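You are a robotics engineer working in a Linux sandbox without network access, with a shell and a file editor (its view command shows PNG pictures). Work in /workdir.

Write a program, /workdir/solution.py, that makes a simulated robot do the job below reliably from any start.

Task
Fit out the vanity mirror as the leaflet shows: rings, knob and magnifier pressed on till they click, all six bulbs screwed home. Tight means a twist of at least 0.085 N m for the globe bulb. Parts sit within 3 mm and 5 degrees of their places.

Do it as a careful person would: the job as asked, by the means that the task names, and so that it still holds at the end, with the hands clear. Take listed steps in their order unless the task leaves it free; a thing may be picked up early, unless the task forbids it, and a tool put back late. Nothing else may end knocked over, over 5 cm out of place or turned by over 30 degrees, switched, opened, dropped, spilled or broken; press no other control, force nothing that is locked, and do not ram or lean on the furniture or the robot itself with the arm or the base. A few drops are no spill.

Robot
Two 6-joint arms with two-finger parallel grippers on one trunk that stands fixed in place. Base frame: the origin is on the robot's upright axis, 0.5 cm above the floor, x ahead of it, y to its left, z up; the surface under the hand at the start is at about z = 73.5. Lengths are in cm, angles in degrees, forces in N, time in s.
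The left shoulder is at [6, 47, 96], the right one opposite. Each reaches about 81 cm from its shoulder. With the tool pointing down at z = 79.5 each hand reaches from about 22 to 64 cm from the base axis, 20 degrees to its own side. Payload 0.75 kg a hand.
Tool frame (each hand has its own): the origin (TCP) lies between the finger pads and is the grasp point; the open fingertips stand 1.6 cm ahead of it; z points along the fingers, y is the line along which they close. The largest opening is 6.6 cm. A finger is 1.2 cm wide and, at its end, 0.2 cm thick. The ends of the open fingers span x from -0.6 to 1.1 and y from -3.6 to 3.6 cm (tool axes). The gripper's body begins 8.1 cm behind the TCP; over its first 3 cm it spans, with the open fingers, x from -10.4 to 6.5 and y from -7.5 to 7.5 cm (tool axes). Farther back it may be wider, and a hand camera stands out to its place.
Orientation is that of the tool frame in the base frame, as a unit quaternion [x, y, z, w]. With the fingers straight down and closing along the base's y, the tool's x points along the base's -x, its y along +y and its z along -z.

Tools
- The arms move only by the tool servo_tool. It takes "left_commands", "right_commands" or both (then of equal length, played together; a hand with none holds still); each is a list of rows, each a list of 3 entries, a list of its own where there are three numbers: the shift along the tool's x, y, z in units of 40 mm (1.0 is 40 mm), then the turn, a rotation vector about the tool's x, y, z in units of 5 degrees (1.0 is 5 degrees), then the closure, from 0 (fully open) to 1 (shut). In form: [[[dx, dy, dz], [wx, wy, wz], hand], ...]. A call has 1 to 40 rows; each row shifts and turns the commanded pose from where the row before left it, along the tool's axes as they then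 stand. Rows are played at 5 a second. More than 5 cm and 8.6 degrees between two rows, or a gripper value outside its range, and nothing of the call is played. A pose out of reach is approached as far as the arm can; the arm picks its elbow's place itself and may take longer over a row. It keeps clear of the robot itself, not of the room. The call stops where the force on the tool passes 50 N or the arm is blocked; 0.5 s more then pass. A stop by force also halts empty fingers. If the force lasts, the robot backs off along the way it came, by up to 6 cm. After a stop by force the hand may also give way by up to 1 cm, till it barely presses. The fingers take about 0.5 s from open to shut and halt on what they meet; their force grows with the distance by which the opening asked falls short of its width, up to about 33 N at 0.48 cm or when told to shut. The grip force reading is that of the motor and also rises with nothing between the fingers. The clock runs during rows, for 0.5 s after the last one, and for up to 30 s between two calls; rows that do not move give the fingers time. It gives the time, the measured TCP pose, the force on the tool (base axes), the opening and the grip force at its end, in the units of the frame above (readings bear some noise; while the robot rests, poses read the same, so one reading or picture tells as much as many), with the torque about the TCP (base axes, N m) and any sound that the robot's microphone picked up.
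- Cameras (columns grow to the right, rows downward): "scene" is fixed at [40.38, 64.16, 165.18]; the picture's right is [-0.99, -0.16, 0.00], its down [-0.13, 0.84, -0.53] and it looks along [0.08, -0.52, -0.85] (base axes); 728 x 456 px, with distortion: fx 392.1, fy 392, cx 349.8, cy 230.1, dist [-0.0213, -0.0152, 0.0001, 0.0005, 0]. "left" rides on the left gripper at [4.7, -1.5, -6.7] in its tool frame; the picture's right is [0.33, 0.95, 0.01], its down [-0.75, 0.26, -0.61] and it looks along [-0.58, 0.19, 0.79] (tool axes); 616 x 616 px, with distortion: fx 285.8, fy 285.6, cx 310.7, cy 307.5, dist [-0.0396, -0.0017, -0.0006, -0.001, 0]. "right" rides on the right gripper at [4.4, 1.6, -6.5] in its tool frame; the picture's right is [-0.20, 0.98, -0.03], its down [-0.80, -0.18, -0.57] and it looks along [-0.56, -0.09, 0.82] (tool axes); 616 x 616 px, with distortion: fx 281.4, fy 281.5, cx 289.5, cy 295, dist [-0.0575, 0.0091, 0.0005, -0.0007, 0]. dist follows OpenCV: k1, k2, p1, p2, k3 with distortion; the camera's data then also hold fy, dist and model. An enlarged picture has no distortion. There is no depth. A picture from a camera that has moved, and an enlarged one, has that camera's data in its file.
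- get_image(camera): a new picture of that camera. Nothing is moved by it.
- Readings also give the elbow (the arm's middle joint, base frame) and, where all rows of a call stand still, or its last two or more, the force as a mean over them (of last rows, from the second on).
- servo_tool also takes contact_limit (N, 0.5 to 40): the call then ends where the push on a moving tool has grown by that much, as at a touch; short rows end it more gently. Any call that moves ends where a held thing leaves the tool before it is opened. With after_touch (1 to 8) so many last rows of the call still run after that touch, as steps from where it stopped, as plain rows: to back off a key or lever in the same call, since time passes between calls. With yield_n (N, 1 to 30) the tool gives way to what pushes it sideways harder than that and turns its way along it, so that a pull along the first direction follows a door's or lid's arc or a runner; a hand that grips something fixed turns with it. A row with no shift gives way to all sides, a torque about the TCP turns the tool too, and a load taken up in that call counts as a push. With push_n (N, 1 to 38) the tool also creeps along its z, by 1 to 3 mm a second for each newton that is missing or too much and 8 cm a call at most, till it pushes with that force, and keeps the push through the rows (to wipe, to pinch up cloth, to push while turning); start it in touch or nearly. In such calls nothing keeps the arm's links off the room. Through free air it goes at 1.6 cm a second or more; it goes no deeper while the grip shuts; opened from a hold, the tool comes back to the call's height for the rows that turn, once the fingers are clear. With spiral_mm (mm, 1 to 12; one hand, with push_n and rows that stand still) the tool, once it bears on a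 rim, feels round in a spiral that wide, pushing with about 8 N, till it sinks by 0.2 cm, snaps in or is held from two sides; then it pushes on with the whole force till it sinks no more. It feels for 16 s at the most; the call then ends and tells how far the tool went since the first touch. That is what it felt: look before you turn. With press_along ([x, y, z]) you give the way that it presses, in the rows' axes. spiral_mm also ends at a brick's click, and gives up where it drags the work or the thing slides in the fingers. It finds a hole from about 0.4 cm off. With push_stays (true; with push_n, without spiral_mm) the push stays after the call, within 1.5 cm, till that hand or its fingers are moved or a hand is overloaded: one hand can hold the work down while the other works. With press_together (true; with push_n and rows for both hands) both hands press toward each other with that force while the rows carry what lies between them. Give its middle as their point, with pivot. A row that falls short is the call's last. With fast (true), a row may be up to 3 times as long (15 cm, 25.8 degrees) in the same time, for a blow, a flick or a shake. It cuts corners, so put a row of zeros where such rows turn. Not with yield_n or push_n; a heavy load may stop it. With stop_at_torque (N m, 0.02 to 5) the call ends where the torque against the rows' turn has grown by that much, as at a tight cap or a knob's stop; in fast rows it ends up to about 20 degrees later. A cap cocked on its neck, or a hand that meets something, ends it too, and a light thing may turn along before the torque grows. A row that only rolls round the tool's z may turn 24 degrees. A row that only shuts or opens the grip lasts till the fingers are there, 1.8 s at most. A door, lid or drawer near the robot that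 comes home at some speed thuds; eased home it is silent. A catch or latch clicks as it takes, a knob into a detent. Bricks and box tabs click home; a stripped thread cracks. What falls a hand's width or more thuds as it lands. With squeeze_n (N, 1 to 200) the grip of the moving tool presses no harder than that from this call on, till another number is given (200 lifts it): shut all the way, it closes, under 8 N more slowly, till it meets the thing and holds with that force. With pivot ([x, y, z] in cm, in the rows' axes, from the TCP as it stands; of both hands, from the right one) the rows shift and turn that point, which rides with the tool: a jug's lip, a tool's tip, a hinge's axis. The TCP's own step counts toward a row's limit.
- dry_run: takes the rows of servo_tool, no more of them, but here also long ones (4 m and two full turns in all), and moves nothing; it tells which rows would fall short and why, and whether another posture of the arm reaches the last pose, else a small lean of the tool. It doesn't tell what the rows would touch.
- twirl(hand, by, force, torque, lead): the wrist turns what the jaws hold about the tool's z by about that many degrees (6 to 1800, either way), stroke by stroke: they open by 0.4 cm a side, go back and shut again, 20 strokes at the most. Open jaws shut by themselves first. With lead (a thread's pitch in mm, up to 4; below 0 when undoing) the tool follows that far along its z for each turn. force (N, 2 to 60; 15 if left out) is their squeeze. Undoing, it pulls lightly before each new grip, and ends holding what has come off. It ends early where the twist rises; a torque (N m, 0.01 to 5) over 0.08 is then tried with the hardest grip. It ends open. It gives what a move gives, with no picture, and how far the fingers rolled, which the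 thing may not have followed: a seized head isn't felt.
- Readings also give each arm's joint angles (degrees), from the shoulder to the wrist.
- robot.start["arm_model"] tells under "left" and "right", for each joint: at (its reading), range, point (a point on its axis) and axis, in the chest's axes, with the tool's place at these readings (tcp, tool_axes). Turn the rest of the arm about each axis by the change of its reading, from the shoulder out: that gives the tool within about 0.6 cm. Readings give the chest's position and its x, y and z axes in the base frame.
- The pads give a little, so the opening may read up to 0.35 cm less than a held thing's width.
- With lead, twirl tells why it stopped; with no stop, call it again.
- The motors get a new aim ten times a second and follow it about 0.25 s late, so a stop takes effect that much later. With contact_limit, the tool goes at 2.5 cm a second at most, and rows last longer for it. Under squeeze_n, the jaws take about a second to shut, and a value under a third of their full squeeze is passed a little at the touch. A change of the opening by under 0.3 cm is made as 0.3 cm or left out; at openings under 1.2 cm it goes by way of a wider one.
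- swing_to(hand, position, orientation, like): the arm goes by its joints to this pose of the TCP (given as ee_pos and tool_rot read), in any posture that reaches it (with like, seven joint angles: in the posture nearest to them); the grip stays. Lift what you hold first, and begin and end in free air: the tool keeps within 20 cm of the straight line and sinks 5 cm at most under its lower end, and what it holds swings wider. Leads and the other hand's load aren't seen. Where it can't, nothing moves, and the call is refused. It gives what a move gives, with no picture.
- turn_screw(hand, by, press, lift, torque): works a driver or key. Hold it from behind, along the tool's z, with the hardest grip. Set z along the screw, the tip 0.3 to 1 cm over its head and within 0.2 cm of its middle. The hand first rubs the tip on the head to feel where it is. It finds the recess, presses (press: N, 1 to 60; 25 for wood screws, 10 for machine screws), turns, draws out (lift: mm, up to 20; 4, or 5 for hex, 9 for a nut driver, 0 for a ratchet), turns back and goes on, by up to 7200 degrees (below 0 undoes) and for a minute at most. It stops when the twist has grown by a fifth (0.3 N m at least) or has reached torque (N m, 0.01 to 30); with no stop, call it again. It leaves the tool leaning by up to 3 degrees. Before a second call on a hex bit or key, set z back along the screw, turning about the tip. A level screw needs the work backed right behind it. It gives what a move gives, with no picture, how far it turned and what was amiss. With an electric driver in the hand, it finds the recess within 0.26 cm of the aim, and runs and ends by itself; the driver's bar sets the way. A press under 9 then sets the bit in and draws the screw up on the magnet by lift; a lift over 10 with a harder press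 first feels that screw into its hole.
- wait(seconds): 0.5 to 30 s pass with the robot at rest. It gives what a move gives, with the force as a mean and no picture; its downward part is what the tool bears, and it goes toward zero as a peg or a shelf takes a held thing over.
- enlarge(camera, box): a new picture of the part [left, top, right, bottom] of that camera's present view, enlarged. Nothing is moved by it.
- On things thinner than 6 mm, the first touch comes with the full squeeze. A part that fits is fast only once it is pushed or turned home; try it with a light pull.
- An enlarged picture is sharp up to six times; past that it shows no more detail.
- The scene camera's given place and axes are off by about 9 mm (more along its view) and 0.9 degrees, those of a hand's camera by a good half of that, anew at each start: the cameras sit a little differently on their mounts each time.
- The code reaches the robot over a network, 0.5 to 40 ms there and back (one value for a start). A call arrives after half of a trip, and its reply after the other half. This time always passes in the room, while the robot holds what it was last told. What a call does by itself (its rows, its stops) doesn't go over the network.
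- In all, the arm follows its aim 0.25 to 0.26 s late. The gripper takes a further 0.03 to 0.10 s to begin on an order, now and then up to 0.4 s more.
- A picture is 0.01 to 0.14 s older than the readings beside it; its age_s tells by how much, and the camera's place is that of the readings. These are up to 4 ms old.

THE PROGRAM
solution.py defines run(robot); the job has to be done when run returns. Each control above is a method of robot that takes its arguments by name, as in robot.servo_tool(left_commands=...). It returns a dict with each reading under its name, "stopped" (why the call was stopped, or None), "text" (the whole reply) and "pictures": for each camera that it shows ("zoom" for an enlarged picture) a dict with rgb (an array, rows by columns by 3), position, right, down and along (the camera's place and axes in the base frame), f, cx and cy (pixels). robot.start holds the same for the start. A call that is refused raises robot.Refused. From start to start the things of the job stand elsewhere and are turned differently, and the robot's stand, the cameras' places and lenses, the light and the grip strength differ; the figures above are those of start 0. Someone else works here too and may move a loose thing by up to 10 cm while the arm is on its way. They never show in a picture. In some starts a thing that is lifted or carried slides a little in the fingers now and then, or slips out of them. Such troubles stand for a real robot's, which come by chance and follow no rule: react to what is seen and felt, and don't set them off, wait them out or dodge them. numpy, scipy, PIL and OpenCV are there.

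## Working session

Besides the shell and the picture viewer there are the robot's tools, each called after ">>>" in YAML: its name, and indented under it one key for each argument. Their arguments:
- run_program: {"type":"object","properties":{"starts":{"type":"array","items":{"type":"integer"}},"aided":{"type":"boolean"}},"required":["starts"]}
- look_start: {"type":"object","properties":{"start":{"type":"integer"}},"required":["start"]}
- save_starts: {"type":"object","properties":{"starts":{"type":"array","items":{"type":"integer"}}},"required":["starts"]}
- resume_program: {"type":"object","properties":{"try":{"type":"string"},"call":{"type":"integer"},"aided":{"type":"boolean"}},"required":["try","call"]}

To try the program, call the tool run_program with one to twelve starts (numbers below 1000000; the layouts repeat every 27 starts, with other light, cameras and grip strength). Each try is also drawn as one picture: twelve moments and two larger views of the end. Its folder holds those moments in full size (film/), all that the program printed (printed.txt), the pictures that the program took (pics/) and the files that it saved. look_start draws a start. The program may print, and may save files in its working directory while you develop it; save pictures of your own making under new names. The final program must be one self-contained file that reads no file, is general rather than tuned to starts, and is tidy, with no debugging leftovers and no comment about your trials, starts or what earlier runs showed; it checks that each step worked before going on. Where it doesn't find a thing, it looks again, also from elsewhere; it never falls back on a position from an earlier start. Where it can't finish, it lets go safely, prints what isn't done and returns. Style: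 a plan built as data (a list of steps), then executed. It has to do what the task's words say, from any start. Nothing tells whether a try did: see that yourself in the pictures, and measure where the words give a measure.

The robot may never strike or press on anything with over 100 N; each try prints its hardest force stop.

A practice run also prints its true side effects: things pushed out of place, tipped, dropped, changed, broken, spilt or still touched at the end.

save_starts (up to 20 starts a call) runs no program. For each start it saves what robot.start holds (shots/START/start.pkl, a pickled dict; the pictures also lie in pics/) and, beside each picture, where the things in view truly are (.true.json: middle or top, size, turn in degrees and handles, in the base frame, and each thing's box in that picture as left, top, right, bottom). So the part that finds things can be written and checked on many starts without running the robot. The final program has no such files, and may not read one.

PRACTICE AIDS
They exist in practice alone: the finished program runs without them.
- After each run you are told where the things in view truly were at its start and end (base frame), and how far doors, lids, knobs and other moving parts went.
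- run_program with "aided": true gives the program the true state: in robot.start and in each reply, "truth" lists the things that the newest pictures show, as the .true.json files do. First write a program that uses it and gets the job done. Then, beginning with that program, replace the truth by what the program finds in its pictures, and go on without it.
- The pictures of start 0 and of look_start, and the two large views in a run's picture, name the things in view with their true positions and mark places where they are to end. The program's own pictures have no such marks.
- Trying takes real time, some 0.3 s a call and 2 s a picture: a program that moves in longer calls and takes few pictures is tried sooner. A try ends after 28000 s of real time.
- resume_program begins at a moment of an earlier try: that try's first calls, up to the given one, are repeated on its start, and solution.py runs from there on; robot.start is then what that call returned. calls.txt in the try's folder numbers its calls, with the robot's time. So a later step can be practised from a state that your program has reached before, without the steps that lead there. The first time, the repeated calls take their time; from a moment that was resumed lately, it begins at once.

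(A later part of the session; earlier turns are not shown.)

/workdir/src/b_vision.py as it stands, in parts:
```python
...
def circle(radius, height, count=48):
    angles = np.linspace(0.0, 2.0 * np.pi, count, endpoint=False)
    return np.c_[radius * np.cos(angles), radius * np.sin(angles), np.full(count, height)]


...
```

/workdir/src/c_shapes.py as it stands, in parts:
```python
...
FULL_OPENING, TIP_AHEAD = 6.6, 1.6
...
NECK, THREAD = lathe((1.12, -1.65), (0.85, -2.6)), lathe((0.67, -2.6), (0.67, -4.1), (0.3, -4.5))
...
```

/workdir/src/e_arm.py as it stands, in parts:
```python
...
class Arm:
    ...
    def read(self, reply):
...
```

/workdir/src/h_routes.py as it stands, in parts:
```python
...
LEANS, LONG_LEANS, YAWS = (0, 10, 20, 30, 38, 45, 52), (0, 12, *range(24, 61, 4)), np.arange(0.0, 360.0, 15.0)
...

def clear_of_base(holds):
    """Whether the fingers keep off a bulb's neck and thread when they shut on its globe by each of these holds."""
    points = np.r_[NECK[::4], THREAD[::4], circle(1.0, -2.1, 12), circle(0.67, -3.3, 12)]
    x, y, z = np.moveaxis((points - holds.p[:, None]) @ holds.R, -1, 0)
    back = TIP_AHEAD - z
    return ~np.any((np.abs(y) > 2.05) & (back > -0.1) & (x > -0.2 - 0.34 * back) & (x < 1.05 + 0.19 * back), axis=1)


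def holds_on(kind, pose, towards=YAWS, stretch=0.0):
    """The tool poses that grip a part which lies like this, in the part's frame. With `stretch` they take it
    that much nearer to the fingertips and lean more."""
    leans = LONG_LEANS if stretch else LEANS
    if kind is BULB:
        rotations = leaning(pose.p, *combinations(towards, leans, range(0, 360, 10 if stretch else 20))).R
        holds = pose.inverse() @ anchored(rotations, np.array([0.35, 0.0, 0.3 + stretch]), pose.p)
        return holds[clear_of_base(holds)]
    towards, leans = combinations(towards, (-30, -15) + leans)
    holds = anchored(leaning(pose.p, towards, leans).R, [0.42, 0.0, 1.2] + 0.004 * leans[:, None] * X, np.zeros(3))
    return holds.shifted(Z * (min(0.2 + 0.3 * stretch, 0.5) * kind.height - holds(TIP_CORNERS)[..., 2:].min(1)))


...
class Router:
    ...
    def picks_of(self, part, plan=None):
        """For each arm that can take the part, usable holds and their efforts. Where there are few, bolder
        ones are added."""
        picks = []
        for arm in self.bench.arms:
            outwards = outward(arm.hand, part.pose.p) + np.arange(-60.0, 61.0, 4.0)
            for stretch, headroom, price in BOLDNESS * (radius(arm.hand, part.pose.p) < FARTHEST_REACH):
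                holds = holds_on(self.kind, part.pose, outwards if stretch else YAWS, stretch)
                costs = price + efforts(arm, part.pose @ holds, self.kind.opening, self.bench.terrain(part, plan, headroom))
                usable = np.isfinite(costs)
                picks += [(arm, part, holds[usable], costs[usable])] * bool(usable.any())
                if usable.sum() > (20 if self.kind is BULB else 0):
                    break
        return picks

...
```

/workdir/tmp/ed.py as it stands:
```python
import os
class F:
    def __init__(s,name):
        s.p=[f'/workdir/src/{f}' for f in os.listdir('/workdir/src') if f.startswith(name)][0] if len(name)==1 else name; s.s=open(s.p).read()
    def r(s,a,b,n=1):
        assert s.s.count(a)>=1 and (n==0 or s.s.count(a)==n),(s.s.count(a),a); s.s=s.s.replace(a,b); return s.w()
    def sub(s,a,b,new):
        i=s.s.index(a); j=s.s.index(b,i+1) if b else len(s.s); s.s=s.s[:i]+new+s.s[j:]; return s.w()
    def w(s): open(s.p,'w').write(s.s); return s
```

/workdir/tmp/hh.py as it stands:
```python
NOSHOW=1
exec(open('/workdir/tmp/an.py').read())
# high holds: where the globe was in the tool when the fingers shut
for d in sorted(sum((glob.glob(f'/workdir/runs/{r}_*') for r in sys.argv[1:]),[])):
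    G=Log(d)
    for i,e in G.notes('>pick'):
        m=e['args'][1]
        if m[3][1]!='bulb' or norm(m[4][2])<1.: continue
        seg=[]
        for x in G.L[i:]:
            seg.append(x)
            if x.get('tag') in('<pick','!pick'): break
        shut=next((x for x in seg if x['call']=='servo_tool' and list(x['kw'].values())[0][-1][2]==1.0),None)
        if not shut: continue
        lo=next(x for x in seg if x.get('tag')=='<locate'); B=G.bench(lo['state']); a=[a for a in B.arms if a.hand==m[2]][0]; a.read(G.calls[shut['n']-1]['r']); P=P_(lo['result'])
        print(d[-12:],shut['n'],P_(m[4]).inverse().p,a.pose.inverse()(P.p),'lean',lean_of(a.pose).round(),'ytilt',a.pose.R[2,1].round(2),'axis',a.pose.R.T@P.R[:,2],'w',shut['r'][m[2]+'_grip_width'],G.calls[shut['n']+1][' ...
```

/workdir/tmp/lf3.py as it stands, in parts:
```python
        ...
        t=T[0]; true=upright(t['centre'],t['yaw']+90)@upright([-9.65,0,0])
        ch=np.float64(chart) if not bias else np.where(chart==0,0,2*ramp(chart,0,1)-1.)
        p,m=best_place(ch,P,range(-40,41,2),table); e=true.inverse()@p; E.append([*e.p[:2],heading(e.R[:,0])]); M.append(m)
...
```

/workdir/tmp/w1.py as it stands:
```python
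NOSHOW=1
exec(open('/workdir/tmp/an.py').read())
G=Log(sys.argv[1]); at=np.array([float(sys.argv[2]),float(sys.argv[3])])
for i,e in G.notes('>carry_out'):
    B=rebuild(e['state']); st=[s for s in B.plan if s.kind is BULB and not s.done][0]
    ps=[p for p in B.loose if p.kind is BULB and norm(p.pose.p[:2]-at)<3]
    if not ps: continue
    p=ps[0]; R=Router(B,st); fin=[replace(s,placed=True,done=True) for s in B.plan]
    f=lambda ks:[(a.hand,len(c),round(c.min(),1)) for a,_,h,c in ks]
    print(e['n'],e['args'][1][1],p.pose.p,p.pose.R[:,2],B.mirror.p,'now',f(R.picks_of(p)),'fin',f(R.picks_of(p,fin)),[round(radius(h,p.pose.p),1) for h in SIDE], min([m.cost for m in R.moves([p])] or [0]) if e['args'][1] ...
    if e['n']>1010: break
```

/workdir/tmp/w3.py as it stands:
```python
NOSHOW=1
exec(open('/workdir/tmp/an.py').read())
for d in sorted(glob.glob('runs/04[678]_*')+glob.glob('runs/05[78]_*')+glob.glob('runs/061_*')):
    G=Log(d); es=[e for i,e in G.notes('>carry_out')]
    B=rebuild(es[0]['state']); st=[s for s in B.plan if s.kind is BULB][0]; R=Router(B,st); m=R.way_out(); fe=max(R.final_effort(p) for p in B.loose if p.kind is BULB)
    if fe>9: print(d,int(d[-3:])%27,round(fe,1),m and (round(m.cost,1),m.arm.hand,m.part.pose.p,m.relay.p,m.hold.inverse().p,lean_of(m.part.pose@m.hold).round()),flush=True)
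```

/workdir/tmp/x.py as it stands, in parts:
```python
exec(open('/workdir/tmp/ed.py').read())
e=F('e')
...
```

```bash
cd /workdir && sed 's/norm(m\[4\]\[2\])<1\./False/' tmp/hh.py > tmp/hh2.py && python tmp/hh2.py 046 047 048 057 058 061 063 > tmp/hh.txt; wc -l tmp/hh.txt; awk '{print $(NF-2),$0}' tmp/hh.txt | sort -n | tail -12 | cut -c1-190; grep '!pick' tmp/hh.txt | cut -c1-190
python - <<'E'
exec(open('/workdir/tmp/ed.py').read())
h=F('h')
h.sub("def clear_of_base","def holds_on",'''def clear_of_base(holds, margin):
    """Whether the pads' edges keep so far from a bulb's neck and thread when they shut on its globe by each hold."""
    points = np.r_[NECK[::4], THREAD[::4], circle(1.0, -2.1, 12), circle(0.67, -3.3, 12)]
    x, y, z = np.moveaxis((points - holds.p[:, None]) @ holds.R, -1, 0)
    back = TIP_AHEAD - z
    beside = np.max([-back, -0.1 - 0.34 * back - x, x - 0.95 - 0.19 * back], axis=0)
    return np.all((np.abs(y) < 2.1 - 0.5 * margin) | (beside > margin), axis=1)


''')
h.r("towards=YAWS, stretch=0.0):","towards=YAWS, stretch=0.0, room=0.0):")
h.r("holds[clear_of_base(holds)]","holds[clear_of_base(holds, 0.1 + stretch * max(0.12 + 0.3 * room, 0.0))]")
h.r("outwards if stretch else YAWS, stretch)","outwards if stretch else YAWS, stretch, headroom)")
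E
python tmp/w1.py 061_start454 64 -5 | sed 's/np.float64//g' | cut -c1-8,62-400 | head -1; python tmp/w1.py 063_start481 64 -5 | head -1;  timeout 400 python tmp/w3.py | sed 's/np.float64//g;s/array//g'
```

```text
635 tmp/hh.txt
3.86 046_start354 1049 [0.35 0.   0.8 ] [0.26 0.05 0.73] lean 50.0 ytilt 0.11 axis [ 0.36  0.59 -0.72] w 3.86 3.86 <pick
3.86 046_start359 949 [0.35 0.   0.3 ] [0.5  0.15 0.26] lean 15.0 ytilt 0.13 axis [-0.73  0.69 -0.05] w 3.86 3.86 <pick
3.86 058_start435 536 [ 0.35 -0.    1.2 ] [-0.02 -0.01  1.04] lean 40.0 ytilt 0.32 axis [ 0.5   0.75 -0.44] w 3.86 3.86 <pick
3.88 058_start435 990 [ 0.35 -0.    1.2 ] [0.71 0.11 1.14] lean 32.0 ytilt 0.41 axis [-0.11 -0.77 -0.63] w 3.88 3.88 <pick
3.89 063_start483 916 [0.35 0.   0.8 ] [0.43 0.14 0.81] lean 12.0 ytilt 0.06 axis [ 0.67  0.68 -0.3 ] w 3.89 3.89 <pick
3.91 046_start359 829 [ 0.35 -0.    0.3 ] [0.23 0.23 0.5 ] lean 11.0 ytilt 0.18 axis [-0.66 -0.67 -0.34] w 3.91 3.91 <pick
3.91 047_start365 946 [0.35 0.   0.8 ] [0.53 0.04 0.79] lean 24.0 ytilt 0.4 axis [ 0.67 -0.62 -0.41] w 3.91 3.91 <pick
3.92 061_start456 541 [ 0.35 -0.    1.  ] [ 0.37 -0.2   0.97] lean 24.0 ytilt -0.31 axis [-0.62 -0.76  0.19] w 3.92 3.92 <pick
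3.94 057_start400 336 [ 0.35 -0.    1.2 ] [0.57 0.26 1.41] lean 40.0 ytilt -0.21 axis [-0.61  0.79 -0.  ] w 3.94 3.84 <pick
4.03 063_start467 948 [0.35 0.   0.3 ] [0.56 0.15 0.48] lean 2.0 ytilt 0.0 axis [ 0.74 -0.64 -0.21] w 4.03 4.03 <pick
4.14 063_start481 66 [ 0.35 -0.    2.2 ] [-0.06 -0.09  1.96] lean 41.0 ytilt -0.14 axis [-0.58  0.81 -0.05] w 4.14 1.37 !pick
4.38 061_start456 452 [0.35 0.   1.  ] [0.35 0.32 0.82] lean 23.0 ytilt 0.3 axis [0.55 0.81 0.2 ] w 4.38 5.17 !pick
058_start447 1046 [0.35 0.   1.2 ] [0.09 0.04 1.22] lean 24.0 ytilt 0.35 axis [-0.88  0.13  0.46] w 3.69 2.14 !pick
061_start456 452 [0.35 0.   1.  ] [0.35 0.32 0.82] lean 23.0 ytilt 0.3 axis [0.55 0.81 0.2 ] w 4.38 5.17 !pick
063_start481 66 [ 0.35 -0.    2.2 ] [-0.06 -0.09  1.96] lean 41.0 ytilt -0.14 axis [-0.58  0.81 -0.05] w 4.14 1.37 !pick
58 knob 76.3 ] now [('right', 9, (18.1)), ('right', 23, (17.8))] fin [] [77.2, 72.3] 27.999691647718286 [70.5 -8.  73.7]
runs/046_start352 1 9.5 None
runs/046_start354 3 11.0 None
runs/046_start355 4 22.6 ((25.5), 'left', ([66.29,  9.  , 75.95]), ([43.  , 51.  , 75.98]), ([ 0.35, -0.  ,  1.7 ]), (40.0))
runs/046_start362 11 12.7 None
runs/047_start363 12 9.3 None
runs/047_start370 19 10.8 None
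runs/047_start373 22 inf ((23.7), 'right', ([64.12, -4.48, 75.59]), ([ 49.  , -45.  ,  75.69]), ([ 0.35, -0.  ,  2.2 ]), (36.0))
runs/048_start379 1 9.5 None
runs/048_start381 3 9.5 None
runs/048_start382 4 inf ((28.0), 'left', ([66.31,  8.62, 75.86]), ([43., 51., 76.]), ([ 0.35, -0.  ,  1.7 ]), (36.0))
runs/057_start400 22 inf ((25.0), 'right', ([63.86, -3.89, 75.68]), ([ 43.  , -51.  ,  75.75]), ([0.35, 0.  , 2.2 ]), (36.0))
runs/057_start406 1 10.2 None
runs/057_start409 4 24.5 ((26.0), 'left', ([66.37,  9.29, 75.92]), ([43.  , 54.  , 76.04]), ([ 0.35, -0.  ,  1.7 ]), (36.0))
runs/058_start417 12 9.5 None
runs/058_start424 19 10.0 None
runs/058_start435 3 14.9 None
runs/061_start454 22 inf ((28.0), 'right', ([64.01, -3.88, 75.48]), ([ 46. , -48. ,  75.7]), ([0.35, 0.  , 2.2 ]), (36.0))
runs/061_start456 24 11.5 None
```

```bash
cd /workdir && ls && cat build.sh && wc -l src/*.py && cat tmp/ed.py && grep -n "def fills" -A22 src/f_search.py && grep -n "def holds_on" -A45 src/*.py | head -90
```

```text
__pycache__
bak
build.sh
exp
pics
runs
shots
solution.py
src
start0
tmp
#!/bin/bash
# build.sh        -> final solution.py ; build.sh e5 -> dev experiment
cd /workdir
if [ -z "$1" ]; then cat src/*.py > solution.py; else cat src/*.py exp/dev.py exp/help.py exp/$1.py > solution.py; fi
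python -m py_compile solution.py && wc -l solution.py
   169 src/a_base.py
   221 src/b_vision.py
   148 src/c_shapes.py
    84 src/d_calibration.py
   262 src/e_arm.py
   251 src/f_search.py
   351 src/g_bench.py
   212 src/h_routes.py
   460 src/i_fitter.py
    36 src/j_run.py
  2194 total
import os
class F:
    def __init__(s,name):
        s.p=[f'/workdir/src/{f}' for f in os.listdir('/workdir/src') if f.startswith(name)][0] if len(name)==1 else name; s.s=open(s.p).read()
    def r(s,a,b,n=1):
        assert s.s.count(a)>=1 and (n==0 or s.s.count(a)==n),(s.s.count(a),a); s.s=s.s.replace(a,b); return s.w()
    def sub(s,a,b,new):
        i=s.s.index(a); j=s.s.index(b,i+1) if b else len(s.s); s.s=s.s[:i]+new+s.s[j:]; return s.w()
    def w(s): open(s.p,'w').write(s.s); return s
182:    def fills(self, opening):
183-        return -0.65 - 0.3 * (self is BULB) < opening - 2.0 * self.radius < 0.2
184-
185-
186-MAGNIFIER = Kind("magnifier", 2.7, 1.5, MAGNIFIER_BODY, magnifier_contours, wall_probes, (black, glassy), 0.11,
187-                 0.0, 1.0, 0.1, 200)
188-KNOB = Kind("knob", 1.3, 1.8, KNOB_BODY, knob_contours, disc_probes, (dusky, dusky), 0.33, 0.0, 1.0, 0.1, 200)
189-RING = Kind("ring", 1.9, 1.3, RING_BODY, ring_contours, ring_probes, (gleaming, shaded), 0.33, 0.0, 1.6, 0.1, 200)
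190-BULB = Kind("bulb", GLOBE_RADIUS, 2.0, GLOBE, bulb_contours, globe_probes, (whitish, whitish), 0.33, 2.0, 6.1, 5.45, 14)
191-PARTS = ((MAGNIFIER, 1), (KNOB, 1), (RING, len(SOCKETS)), (BULB, len(SOCKETS)))
192-LYING_TILT, SCREWED_HOME, THREAD_PITCH = 78.0, 4.58, 0.282
193-
194-
195-def evidence_of(kind, views, support, searched):
196-    """For each searched cell of the chart, how much the views look as if such a part lay there."""
197-    places = chart_points(support + kind.lying)[searched]
198-    total, count = np.zeros(CHART_SIZE), np.full(CHART_SIZE, 0.15)
199-    for view in views:
200-        inner, outer, mark = kind.probes(kind, places, view.pose.p)
201-        (inside, shown), tones = look_up(view, inner, 65.0), view.arm.palette.tones
202-        likeness = kind.likenesses[0](*tones(inside)) * shown
203-        likeness *= 0.4 + 0.6 * kind.likenesses[1](*tones(look_up(view, mark)[0]))[:, None]
204-        likely, score = likeness.mean(1) > 0.2, np.zeros(len(places))
src/h_routes.py:50:def holds_on(kind, pose, towards=YAWS, stretch=0.0, room=0.0):
src/h_routes.py-51-    """The tool poses that grip a part which lies like this, in the part's frame. With `stretch` they take it
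src/h_routes.py-52-    that much nearer to the fingertips and lean more."""
src/h_routes.py-53-    leans = LONG_LEANS if stretch else LEANS
src/h_routes.py-54-    if kind is BULB:
src/h_routes.py-55-        rotations = leaning(pose.p, *combinations(towards, leans, range(0, 360, 10 if stretch else 20))).R
src/h_routes.py-56-        holds = pose.inverse() @ anchored(rotations, np.array([0.35, 0.0, 0.3 + stretch]), pose.p)
src/h_routes.py-57-        return holds[clear_of_base(holds, 0.1 + stretch * max(0.12 + 0.3 * room, 0.0))]
src/h_routes.py-58-    towards, leans = combinations(towards, (-30, -15) + leans)
src/h_routes.py-59-    holds = anchored(leaning(pose.p, towards, leans).R, [0.42, 0.0, 1.2] + 0.004 * leans[:, None] * X, np.zeros(3))
src/h_routes.py-60-    return holds.shifted(Z * (min(0.2 + 0.3 * stretch, 0.5) * kind.height - holds(TIP_CORNERS)[..., 2:].min(1)))
src/h_routes.py-61-
src/h_routes.py-62-
src/h_routes.py-63-def efforts(arm, tools, opening, terrain):
src/h_routes.py-64-    """How awkward it is to come down to each of these tool poses; infinite where it can't be done."""
src/h_routes.py-65-    leans = lean_of(tools)
src/h_routes.py-66-    costs = np.where(leans < 66.0, arm.strain(tools) + (leans / 35.0) ** 2 + 6.0 * ramp(leans, 45.0, 66.0) ** 2, np.inf)
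src/h_routes.py-67-    for more in (lambda poses: 0.3 * arm.strain(poses.shifted(6.0 * Z)), lambda poses: terrain.cramp(poses, opening),
src/h_routes.py-68-                 lambda poses: 0.5 * terrain.cramp(hovering(poses), FULL_OPENING),
src/h_routes.py-69-                 lambda poses: 0.05 * arm.strain(hovering(poses))):
src/h_routes.py-70-        usable = np.isfinite(costs)
src/h_routes.py-71-        costs[usable] += more(tools[usable])
src/h_routes.py-72-    return costs
src/h_routes.py-73-
src/h_routes.py-74-
src/h_routes.py-75-def some_usable(holds, costs, count):
src/h_routes.py-76-    """The cheapest of the holds, and others spread evenly over all that are usable."""
src/h_routes.py-77-    order = np.argsort(costs)[:np.isfinite(costs).sum()]
src/h_routes.py-78-    chosen = order[np.unique((np.linspace(0.0, 0.999, count) ** 2 * len(order)).astype(int))] if len(order) else order
src/h_routes.py-79-    return holds[chosen], costs[chosen]
src/h_routes.py-80-
src/h_routes.py-81-
src/h_routes.py-82-class Router:
src/h_routes.py-83-    """Finds the easiest way to bring a part to a step's seat: straight, or by laying it down once between."""
src/h_routes.py-84-
src/h_routes.py-85-    def __init__(self, bench, step):
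src/h_routes.py-86-        self.bench, self.kind, self.terrain = bench, step.kind, bench.terrain()
src/h_routes.py-87-        self.seats = upright(bench.mirror(step.seat) + Z * step.kind.resting, YAWS)
src/h_routes.py-88-
src/h_routes.py-89-    def seating(self, arm, holds, slack=0.0):
src/h_routes.py-90-        """The effort of seating the part by each hold, for each yaw. A bulb has to lie well between the pads with
src/h_routes.py-91-        its base facing the camera, and there should be room to turn it on."""
src/h_routes.py-92-        base, deep = -holds.R[:, 2], np.linalg.norm(holds.p, axis=1) < 1.4 + 4.0 * slack
src/h_routes.py-93-        fitting = deep & (base[:, 0] > 0.55 - slack) & (np.abs(base[:, 1]) < 0.35 + slack) | (self.kind is not BULB)
src/h_routes.py-94-        costs, tools = np.full((len(base), len(YAWS)), np.inf), self.seats @ holds[fitting][:, None]
src/h_routes.py-95-        blindness = self.bench.blindness(arm, tools.shifted(3.0 * Z))
```

```bash
cd /workdir; ls runs | tail -30; df -h /workdir | tail -1; free -m
```

```text
058_start440
058_start447
059_start417
060_start448
060_start449
060_start450
060_start451
060_start452
060_start453
060_start454
060_start455
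060_start456
060_start457
060_start458
060_start459
061_start454
061_start456
062_start454
063_start454
063_start456
063_start460
063_start462
063_start463
063_start467
063_start470
063_start478
063_start481
063_start483
063_start489
063_start490
/dev/vda        252G   18G   64G  22% /
               total        used        free      shared  buff/cache   available
Mem:            3984         403        1709          13        2152        3581
Swap:              0           0           0
```

```bash
cd /workdir && cat src/a_base.py src/b_vision.py
```

```text
"""Fits out the vanity mirror: knob and magnifier, six trim rings, six bulbs.

Lengths are in cm, angles in degrees, forces in N. The hand cameras follow the mirror's edges to learn how
far each arm truly is from its readings, and every part is measured in the fingers before it is put on.
"""
import copy
import itertools
import math
from dataclasses import dataclass, replace

import cv2
import numpy as np
from scipy.spatial.transform import Rotation

# ---------------------------------------------------------------- geometry

SIDE = {"left": -1.0, "right": 1.0}
UPPER_ARM, ELBOW_OFFSET, FOREARM, HAND = 30.585, 11.227, 30.0, 19.97
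TOOL_AXES = np.array([[0.0, 0.0, 1.0], [0.0, 1.0, 0.0], [-1.0, 0.0, 0.0]])
X, Y, Z = np.eye(3)


class Trouble(Exception):
    """A step did not work as planned."""


def norm(v):
    return float(np.linalg.norm(v))


def unit(v):
    return np.asarray(v, float) / max(norm(v), 1e-9)


def units(vectors):
    return vectors / (np.linalg.norm(vectors, axis=-1, keepdims=True) + 1e-9)


def flat(v):
    return np.array([v[0], v[1], 0.0])


def heading(v):
    return math.degrees(math.atan2(v[1], v[0]))


def ramp(values, low, high):
    return np.clip((values - low) / (high - low), 0.0, 1.0)


def combinations(*ranges):
    return [values.ravel().astype(float) for values in np.meshgrid(*ranges, indexing="ij")]


def angle_between(a, b):
    return math.degrees(math.acos(np.clip(unit(a) @ unit(b), -1.0, 1.0)))


def turn(vector):
    """Rotation matrix of a rotation vector in degrees."""
    return cv2.Rodrigues(np.radians(np.asarray(vector, float)))[0]


def spin(axis, angles):
    """Rotation matrices about one axis, for an angle or an array of them."""
    cross, angles = np.cross(np.eye(3), axis), np.radians(angles)[..., None, None]
    return np.eye(3) + np.sin(angles) * cross + (1.0 - np.cos(angles)) * (cross @ cross)


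def turn_of(matrix):
    return Rotation.from_matrix(matrix).as_rotvec(degrees=True)


def turn_between(a, b):
    return turn(unit(np.cross(a, b)) * angle_between(a, b))


@dataclass
class Pose:
    """A rotation and a position, or equally shaped arrays of them."""
    R: np.ndarray
    p: np.ndarray

    def __matmul__(self, other):
        return Pose(self.R @ other.R, (self.R @ other.p[..., None])[..., 0] + self.p)

    def __call__(self, points):
        points = np.asarray(points, float)
        return points @ self.R.swapaxes(-1, -2) + (self.p if points.ndim == 1 else self.p[..., None, :])

    def __getitem__(self, index):
        return Pose(self.R[index], self.p[index])

    def inverse(self):
        return Pose(self.R.T, -self.R.T @ self.p)

    def shifted(self, by):
        return Pose(self.R, self.p + by)

    def nudged(self, step):
        """Shifted by step[:3] and turned about its own origin by step[3:]."""
        return Pose(turn(step[3:]) @ self.R, self.p + step[:3])

    def step_to(self, other):
        return np.r_[other.p - self.p, turn_of(other.R @ self.R.T)]


def upright(position, yaw=0.0):
    rotation = spin(Z, yaw)
    return Pose(rotation, position + np.zeros(rotation.shape[:-1]))


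def shoulder(hand):
    return np.array([6.0, -47.0 * SIDE[hand], 96.0])


def links(hand, q):
    """Tool pose, and a point on and the direction of each joint's axis."""
    s, root = SIDE[hand], shoulder(hand)
    waist = turn(Z * s * q[0])
    elbow = root + waist @ turn(Y * (q[1] + ELBOW_OFFSET)) @ (Z * UPPER_ARM)
    forearm = waist @ turn(Y * (q[1] + q[2] - 90.0))
    wrist = elbow + forearm[:, 0] * FOREARM
    rolled = forearm @ turn(X * s * q[3])
    flange = rolled @ turn(Y * q[4]) @ turn(X * s * q[5])
    points = np.array([root, root, elbow, wrist, wrist, wrist])
    axes = np.array([s * Z, waist[:, 1], waist[:, 1], s * forearm[:, 0], rolled[:, 1], s * flange[:, 0]])
    return Pose(flange @ TOOL_AXES, wrist + flange[:, 0] * HAND), points, axes


def forward(hand, q):
    return links(hand, q)[0]


def jacobian(hand, q):
    """Tool shift and turn for one degree of each joint."""
    tool, points, axes = links(hand, q)
    return np.c_[np.radians(np.cross(axes, tool.p - points)), axes].T


def inverse(hand, tool):
    """Joint angles of tool poses, with the wrist bent the positive way; NaN where out of reach."""
    s = SIDE[hand]
    wrist = tool.p - tool.R[..., 2] * HAND - shoulder(hand)
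    span = np.linalg.norm(wrist, axis=-1)
    span = np.where((span > 12.0) & (span < UPPER_ARM + FOREARM - 0.02), span, np.nan)
    waist, rise = np.arctan2(wrist[..., 1], wrist[..., 0]), np.arcsin(wrist[..., 2] / span)
    upper = np.arccos((UPPER_ARM ** 2 + span ** 2 - FOREARM ** 2) / (2 * UPPER_ARM * span))
    fore = np.arccos((FOREARM ** 2 + span ** 2 - UPPER_ARM ** 2) / (2 * FOREARM * span))
    lift, pitch = np.pi / 2 - rise - upper - np.radians(ELBOW_OFFSET), fore - rise
    rest = spin(Y, -np.degrees(pitch)) @ spin(Z, -np.degrees(waist)) @ tool.R @ TOOL_AXES.T
    bend = np.arccos(np.clip(rest[..., 0, 0], -1.0, 1.0))
    roll, twist = np.arctan2(rest[..., 1, 0], -rest[..., 2, 0]), np.arctan2(rest[..., 0, 1], rest[..., 0, 2])
    return np.degrees(np.stack([s * waist, lift, pitch + np.pi / 2 - lift, s * roll, bend, s * twist], -1))


def leaning(position, toward, lean, roll=0.0):
    """A tool pose that points down and by `lean` toward the heading `toward`. With no roll about its z
    the fingers close level and the camera is on the under side."""
    rotation = spin(Z, toward) @ spin(Y, 90.0 - lean) @ TOOL_AXES @ spin(Z, roll)
    return Pose(rotation, position + np.zeros(rotation.shape[:-1]))


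def outward(hand, position):
    return heading(np.asarray(position) - shoulder(hand))


def radius(hand, position):
    return norm(flat(np.asarray(position) - shoulder(hand)))


# ---------------------------------------------------------------- pictures and edge fitting

GREY = np.array([0.33, 0.34, 0.33])
RED, GREEN, BLUE = np.eye(3)
ANY_CHANGE = np.zeros(3)


class View:
    """A picture with its lens and the pose of its camera."""

    def __init__(self, picture, pose=None):
        self.pose = pose
        self.image = cv2.GaussianBlur(np.asarray(picture["rgb"], np.float32), (0, 0), 0.7)
        self.size = np.array(self.image.shape[1::-1])
        self.focal = np.array([picture["f"], picture.get("fy", picture["f"])], float)
        self.centre = np.array([picture["cx"], picture["cy"]], float)
        self.dist = np.array(picture.get("dist", np.zeros(5)), float)
        self.covered = np.zeros(self.image.shape[:2], np.uint8)

    def depth(self, points):
        return (np.asarray(points) - self.pose.p) @ self.pose.R[:, 2]

    def project(self, points):
        local = (np.asarray(points, float) - self.pose.p) @ self.pose.R
        xy = local[..., :2] / np.maximum(local[..., 2:], 1e-2)
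        x, y = xy[..., 0], xy[..., 1]
        r2 = np.minimum(x * x + y * y, 3.5)
        k1, k2, p1, p2, k3 = self.dist
        radial = 1.0 + r2 * (k1 + r2 * (k2 + r2 * k3))
        cx, cy = np.clip(x, -2.0, 2.0), np.clip(y, -2.0, 2.0)
        bent = np.stack([x * radial + 2 * p1 * cx * cy + p2 * (r2 + 2 * cx * cx),
                         y * radial + 2 * p2 * cx * cy + p1 * (r2 + 2 * cy * cy)], -1)
        return np.clip(bent * self.focal + self.centre, -2e4, 2e4)

    def pixels_per_cm(self, point):
        return self.focal[0] / max(self.depth(point), 1.0)

    def sample(self, uv, image=None):
        uv = np.asarray(uv, np.float32)
        image = self.image if image is None else image
        count = uv.size // 2
        grid = np.zeros((count // 1000 + 1, 1000, 2), np.float32)
        grid.reshape(-1, 2)[:count] = uv.reshape(-1, 2)
        values = cv2.remap(image, grid, None, cv2.INTER_LINEAR, borderMode=cv2.BORDER_REPLICATE)
        return values.reshape(-1, *image.shape[2:])[:count].reshape(uv.shape[:-1] + image.shape[2:])

    def shows(self, uv):
        """Which pixels lie in the picture and are not marked as covered."""
        inside = np.all((uv > 4.0) & (uv < self.size - 5.0), axis=-1)
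        return inside & (self.sample(uv, self.covered) == 0)

    def cover(self, points, margin=3):
        """Marks the convex body around these points as hiding what lies behind it."""
        points = np.asarray(points)
        points = points[self.depth(points) > 0.3]
        if len(points) >= 3:
            hull = cv2.convexHull(np.round(self.project(points)).astype(np.int32))
            cv2.fillConvexPoly(self.covered, hull, 255)
            cv2.polylines(self.covered, [hull], True, 255, 2 * margin + 1)


@dataclass
class Contour:
    """Points of a body's edge with their normals in the picture. Along the normal the mix of colours
    `channel` rises; with ANY_CHANGE the colour only has to differ."""
    points: np.ndarray
    normals: np.ndarray
    channel: np.ndarray
    weight: float = 1.0

    def only(self, chosen):
        return Contour(self.points[chosen], self.normals[chosen], self.channel, self.weight)


def circle(radius, height, count=48):
    angles = np.linspace(0.0, 2.0 * np.pi, count, endpoint=False)
    return np.c_[radius * np.cos(angles), radius * np.sin(angles), np.full(count, height)]


def lathe(*profile, count=48):
    return np.concatenate([circle(radius, height, count) for radius, height in profile])


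def segment(start, end, count):
    return np.asarray(start) + np.linspace(0.0, 1.0, count)[:, None] * (np.asarray(end) - start)


def outline(view, pose, points, channel, weight=1.0):
    """The contour around the convex hull of these points, as the view sees it."""
    world = pose(points)
    uv = view.project(world)
    if view.depth(world).min() < 1.0 or np.any(uv.max(0) < 0) or np.any(uv.min(0) > view.size):
        return []
    hull = cv2.convexHull(uv.astype(np.float32), returnPoints=False)[:, 0]
    after = np.roll(hull, -1)
    sides = uv[after] - uv[hull]
    lengths = np.linalg.norm(sides, axis=1) + 1e-9
    ends = np.cumsum(lengths)
    count = int(np.clip(ends[-1] / 4.0, 16, 72))
    along = (np.arange(count) + 0.5) * ends[-1] / count
    k = np.searchsorted(ends, along)
    share = ((ends[k] - along) / lengths[k])[:, None]
    chosen = points[hull[k]] * share + points[after[k]] * (1.0 - share)
    normals = np.c_[sides[k, 1], -sides[k, 0]] / lengths[k, None]
    normals *= np.sign(np.sum(normals * (uv[hull[k]] - uv.mean(0))))
    return [Contour(chosen, normals, channel, weight)]


def curve(view, pose, points, outward, channel, weight=1.0):
    """The contour along a row of points, its normals on the side of `outward`."""
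    world = pose(points)
    uv = view.project(world)
    tangent = np.gradient(uv, axis=0)
    normals = np.c_[tangent[:, 1], -tangent[:, 0]]
    normals /= np.linalg.norm(normals, axis=1, keepdims=True) + 1e-9
    beside = view.project(pose(points + 0.05 * np.asarray(outward))) - uv
    normals *= np.sign(np.sum(normals * beside, axis=1))[:, None]
    ahead = view.depth(world) > 1.0
    return [Contour(points[ahead], normals[ahead], channel, weight)]


def rim(view, pose, radius, height, channel, weight=1.0, facing=-1.0):
    """The contour of a circle about the body's axis; only where it is turned to the eye by over `facing`."""
    points = circle(radius, height, 40)
    points = np.r_[points[-1:], points, points[:1]]
    eye = unit(flat(pose.inverse()(view.pose.p)))
    whole = curve(view, pose, points, points * [1, 1, 0], channel, weight)
    return [c.only(c.points @ eye >= facing * radius) for c in whole]


def gather(view, pose, contours):
    """Joins contours into arrays, leaving out the points that the view does not show."""
    contours = contours or [Contour(np.zeros((0, 3)), np.zeros((0, 2)), GREY)]
    counts = [len(c.points) for c in contours]
    columns = [np.concatenate([c.points for c in contours]), np.concatenate([c.normals for c in contours])]
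    columns += [np.repeat([getattr(c, name) for c in contours], counts, axis=0) for name in ("channel", "weight")]
    shown = view.shows(view.project(pose(columns[0])))
    return [column[shown] for column in columns]


def rise_of(steps, channel):
    """How much each step of colour counts as the edge that its channel asks for."""
    return np.where(channel.any(-1), np.sum(steps * channel, -1), 0.58 * np.linalg.norm(steps, axis=-1))


def find_edges(view, uv, normals, channel, reach):
    """For each point, how far along its normal the best edge lies, and whether there is one."""
    offsets = np.arange(-reach - 1.0, reach + 1.01, 0.5)
    colours = view.sample(uv[:, None] + offsets[:, None] * normals[:, None])
    rise = rise_of(colours[:, 2:] - colours[:, :-2], channel[:, None])
    offsets = offsets[1:-1]
    peak = (rise[:, 1:-1] >= rise[:, :-2]) & (rise[:, 1:-1] >= rise[:, 2:])
    merit = np.sqrt(np.maximum(rise[:, 1:-1], 0.0)) * peak * np.exp(-0.5 * (offsets[1:-1] / reach) ** 2)
    k, rows = merit.argmax(1) + 1, np.arange(len(uv))
    before, top, after = rise[rows, k - 1], rise[rows, k], rise[rows, k + 1]
    fine = np.clip((before - after) / np.minimum(before - 2.0 * top + after, -1e-6), -1.0, 1.0)
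    return offsets[k] + 0.25 * fine, (top > 2.5) & peak[rows, k - 1]


def contrast(view, shape, pose, shifts, gap=2.0):
    """How well the shape's contours match the picture, for each of many small shifts of its pose."""
    points, normals, channel, weight = gather(view, pose, shape(view, pose))
    if len(points) < 8:
        return np.zeros(len(shifts))
    keep = np.linspace(0, len(points) - 1, min(len(points), 160)).astype(int)
    uv = view.project(pose(points[keep])[None] + shifts[:, None])
    step = view.sample(uv + gap * normals[keep]) - view.sample(uv - gap * normals[keep])
    rise = rise_of(step, channel[keep]) * np.where(channel[keep].any(-1), 1.0, 0.5)
    return (np.tanh(rise / 25.0) * view.shows(uv)) @ weight[keep] / weight[keep].sum()


def best_shift(view, shape, pose, axes, span, gap=2.0, depths=(0.0,)):
    """The pose, shifted along two axes by up to `span` and along the view by one of `depths`, where the
    contours match best."""
    scale = view.pixels_per_cm(pose.p)
    marks = np.linspace(-span, span, 2 * int(np.clip(span * scale / gap, 1, 16)) + 1)
    shifts = np.stack(np.meshgrid(marks, marks), -1).reshape(-1, 2) @ np.asarray(axes)
    shifts = np.concatenate([shifts + depth * unit(pose.p - view.pose.p) for depth in depths])
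    gap = max(gap, (marks[1] - marks[0]) * scale)
    return pose.shifted(shifts[contrast(view, shape, pose, shifts, gap).argmax()])


@dataclass
class Fit:
    pose: Pose
    covariance: np.ndarray
    support: float
    matches: int


def fit_pose(view, shape, prior, covariance, reaches=(6, 4, 3, 2), start=None):
    """The pose near `prior` at which the contours of shape(view, pose) lie on the picture's edges."""
    stiffness = np.linalg.inv(covariance)
    step = np.zeros(6) if start is None else prior.step_to(start)
    for reach in reaches:
        pose = prior.nudged(step)
        points, normals, channel, weight = gather(view, pose, shape(view, pose))
        if len(points) < 8:
            return Fit(prior, covariance, 0.0, 0)
        uv = view.project(pose(points))
        offsets, found = find_edges(view, uv, normals, channel, reach)
        edges = uv + offsets[:, None] * normals

        def misses(trial):
            return np.sum((view.project(prior.nudged(trial)(points)) - edges) * normals, axis=1)

        slopes = np.array([misses(step + 1e-3 * e) - misses(step) for e in np.eye(6)]).T * 1e3
        for scale in (0.5 * reach, 0.35 * reach, 0.25 * reach):
            miss = misses(step)
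            trust = found * weight / 0.8 ** 2 / (1.0 + (miss / scale) ** 2) ** 2
            information = slopes.T @ (slopes * trust[:, None]) + stiffness
            step = step - np.linalg.solve(information, slopes.T @ (trust * miss) + stiffness @ step)
    on_edge = found & (np.abs(misses(step)) < 0.5 * reaches[-1])
    support = float(on_edge @ weight / weight.sum())
    return Fit(prior.nudged(step), np.linalg.inv(information), support, int(on_edge.sum()))


def spread(*deviations):
    return np.diag(np.square(np.concatenate([np.atleast_1d(d) for d in deviations]).astype(float)))
```

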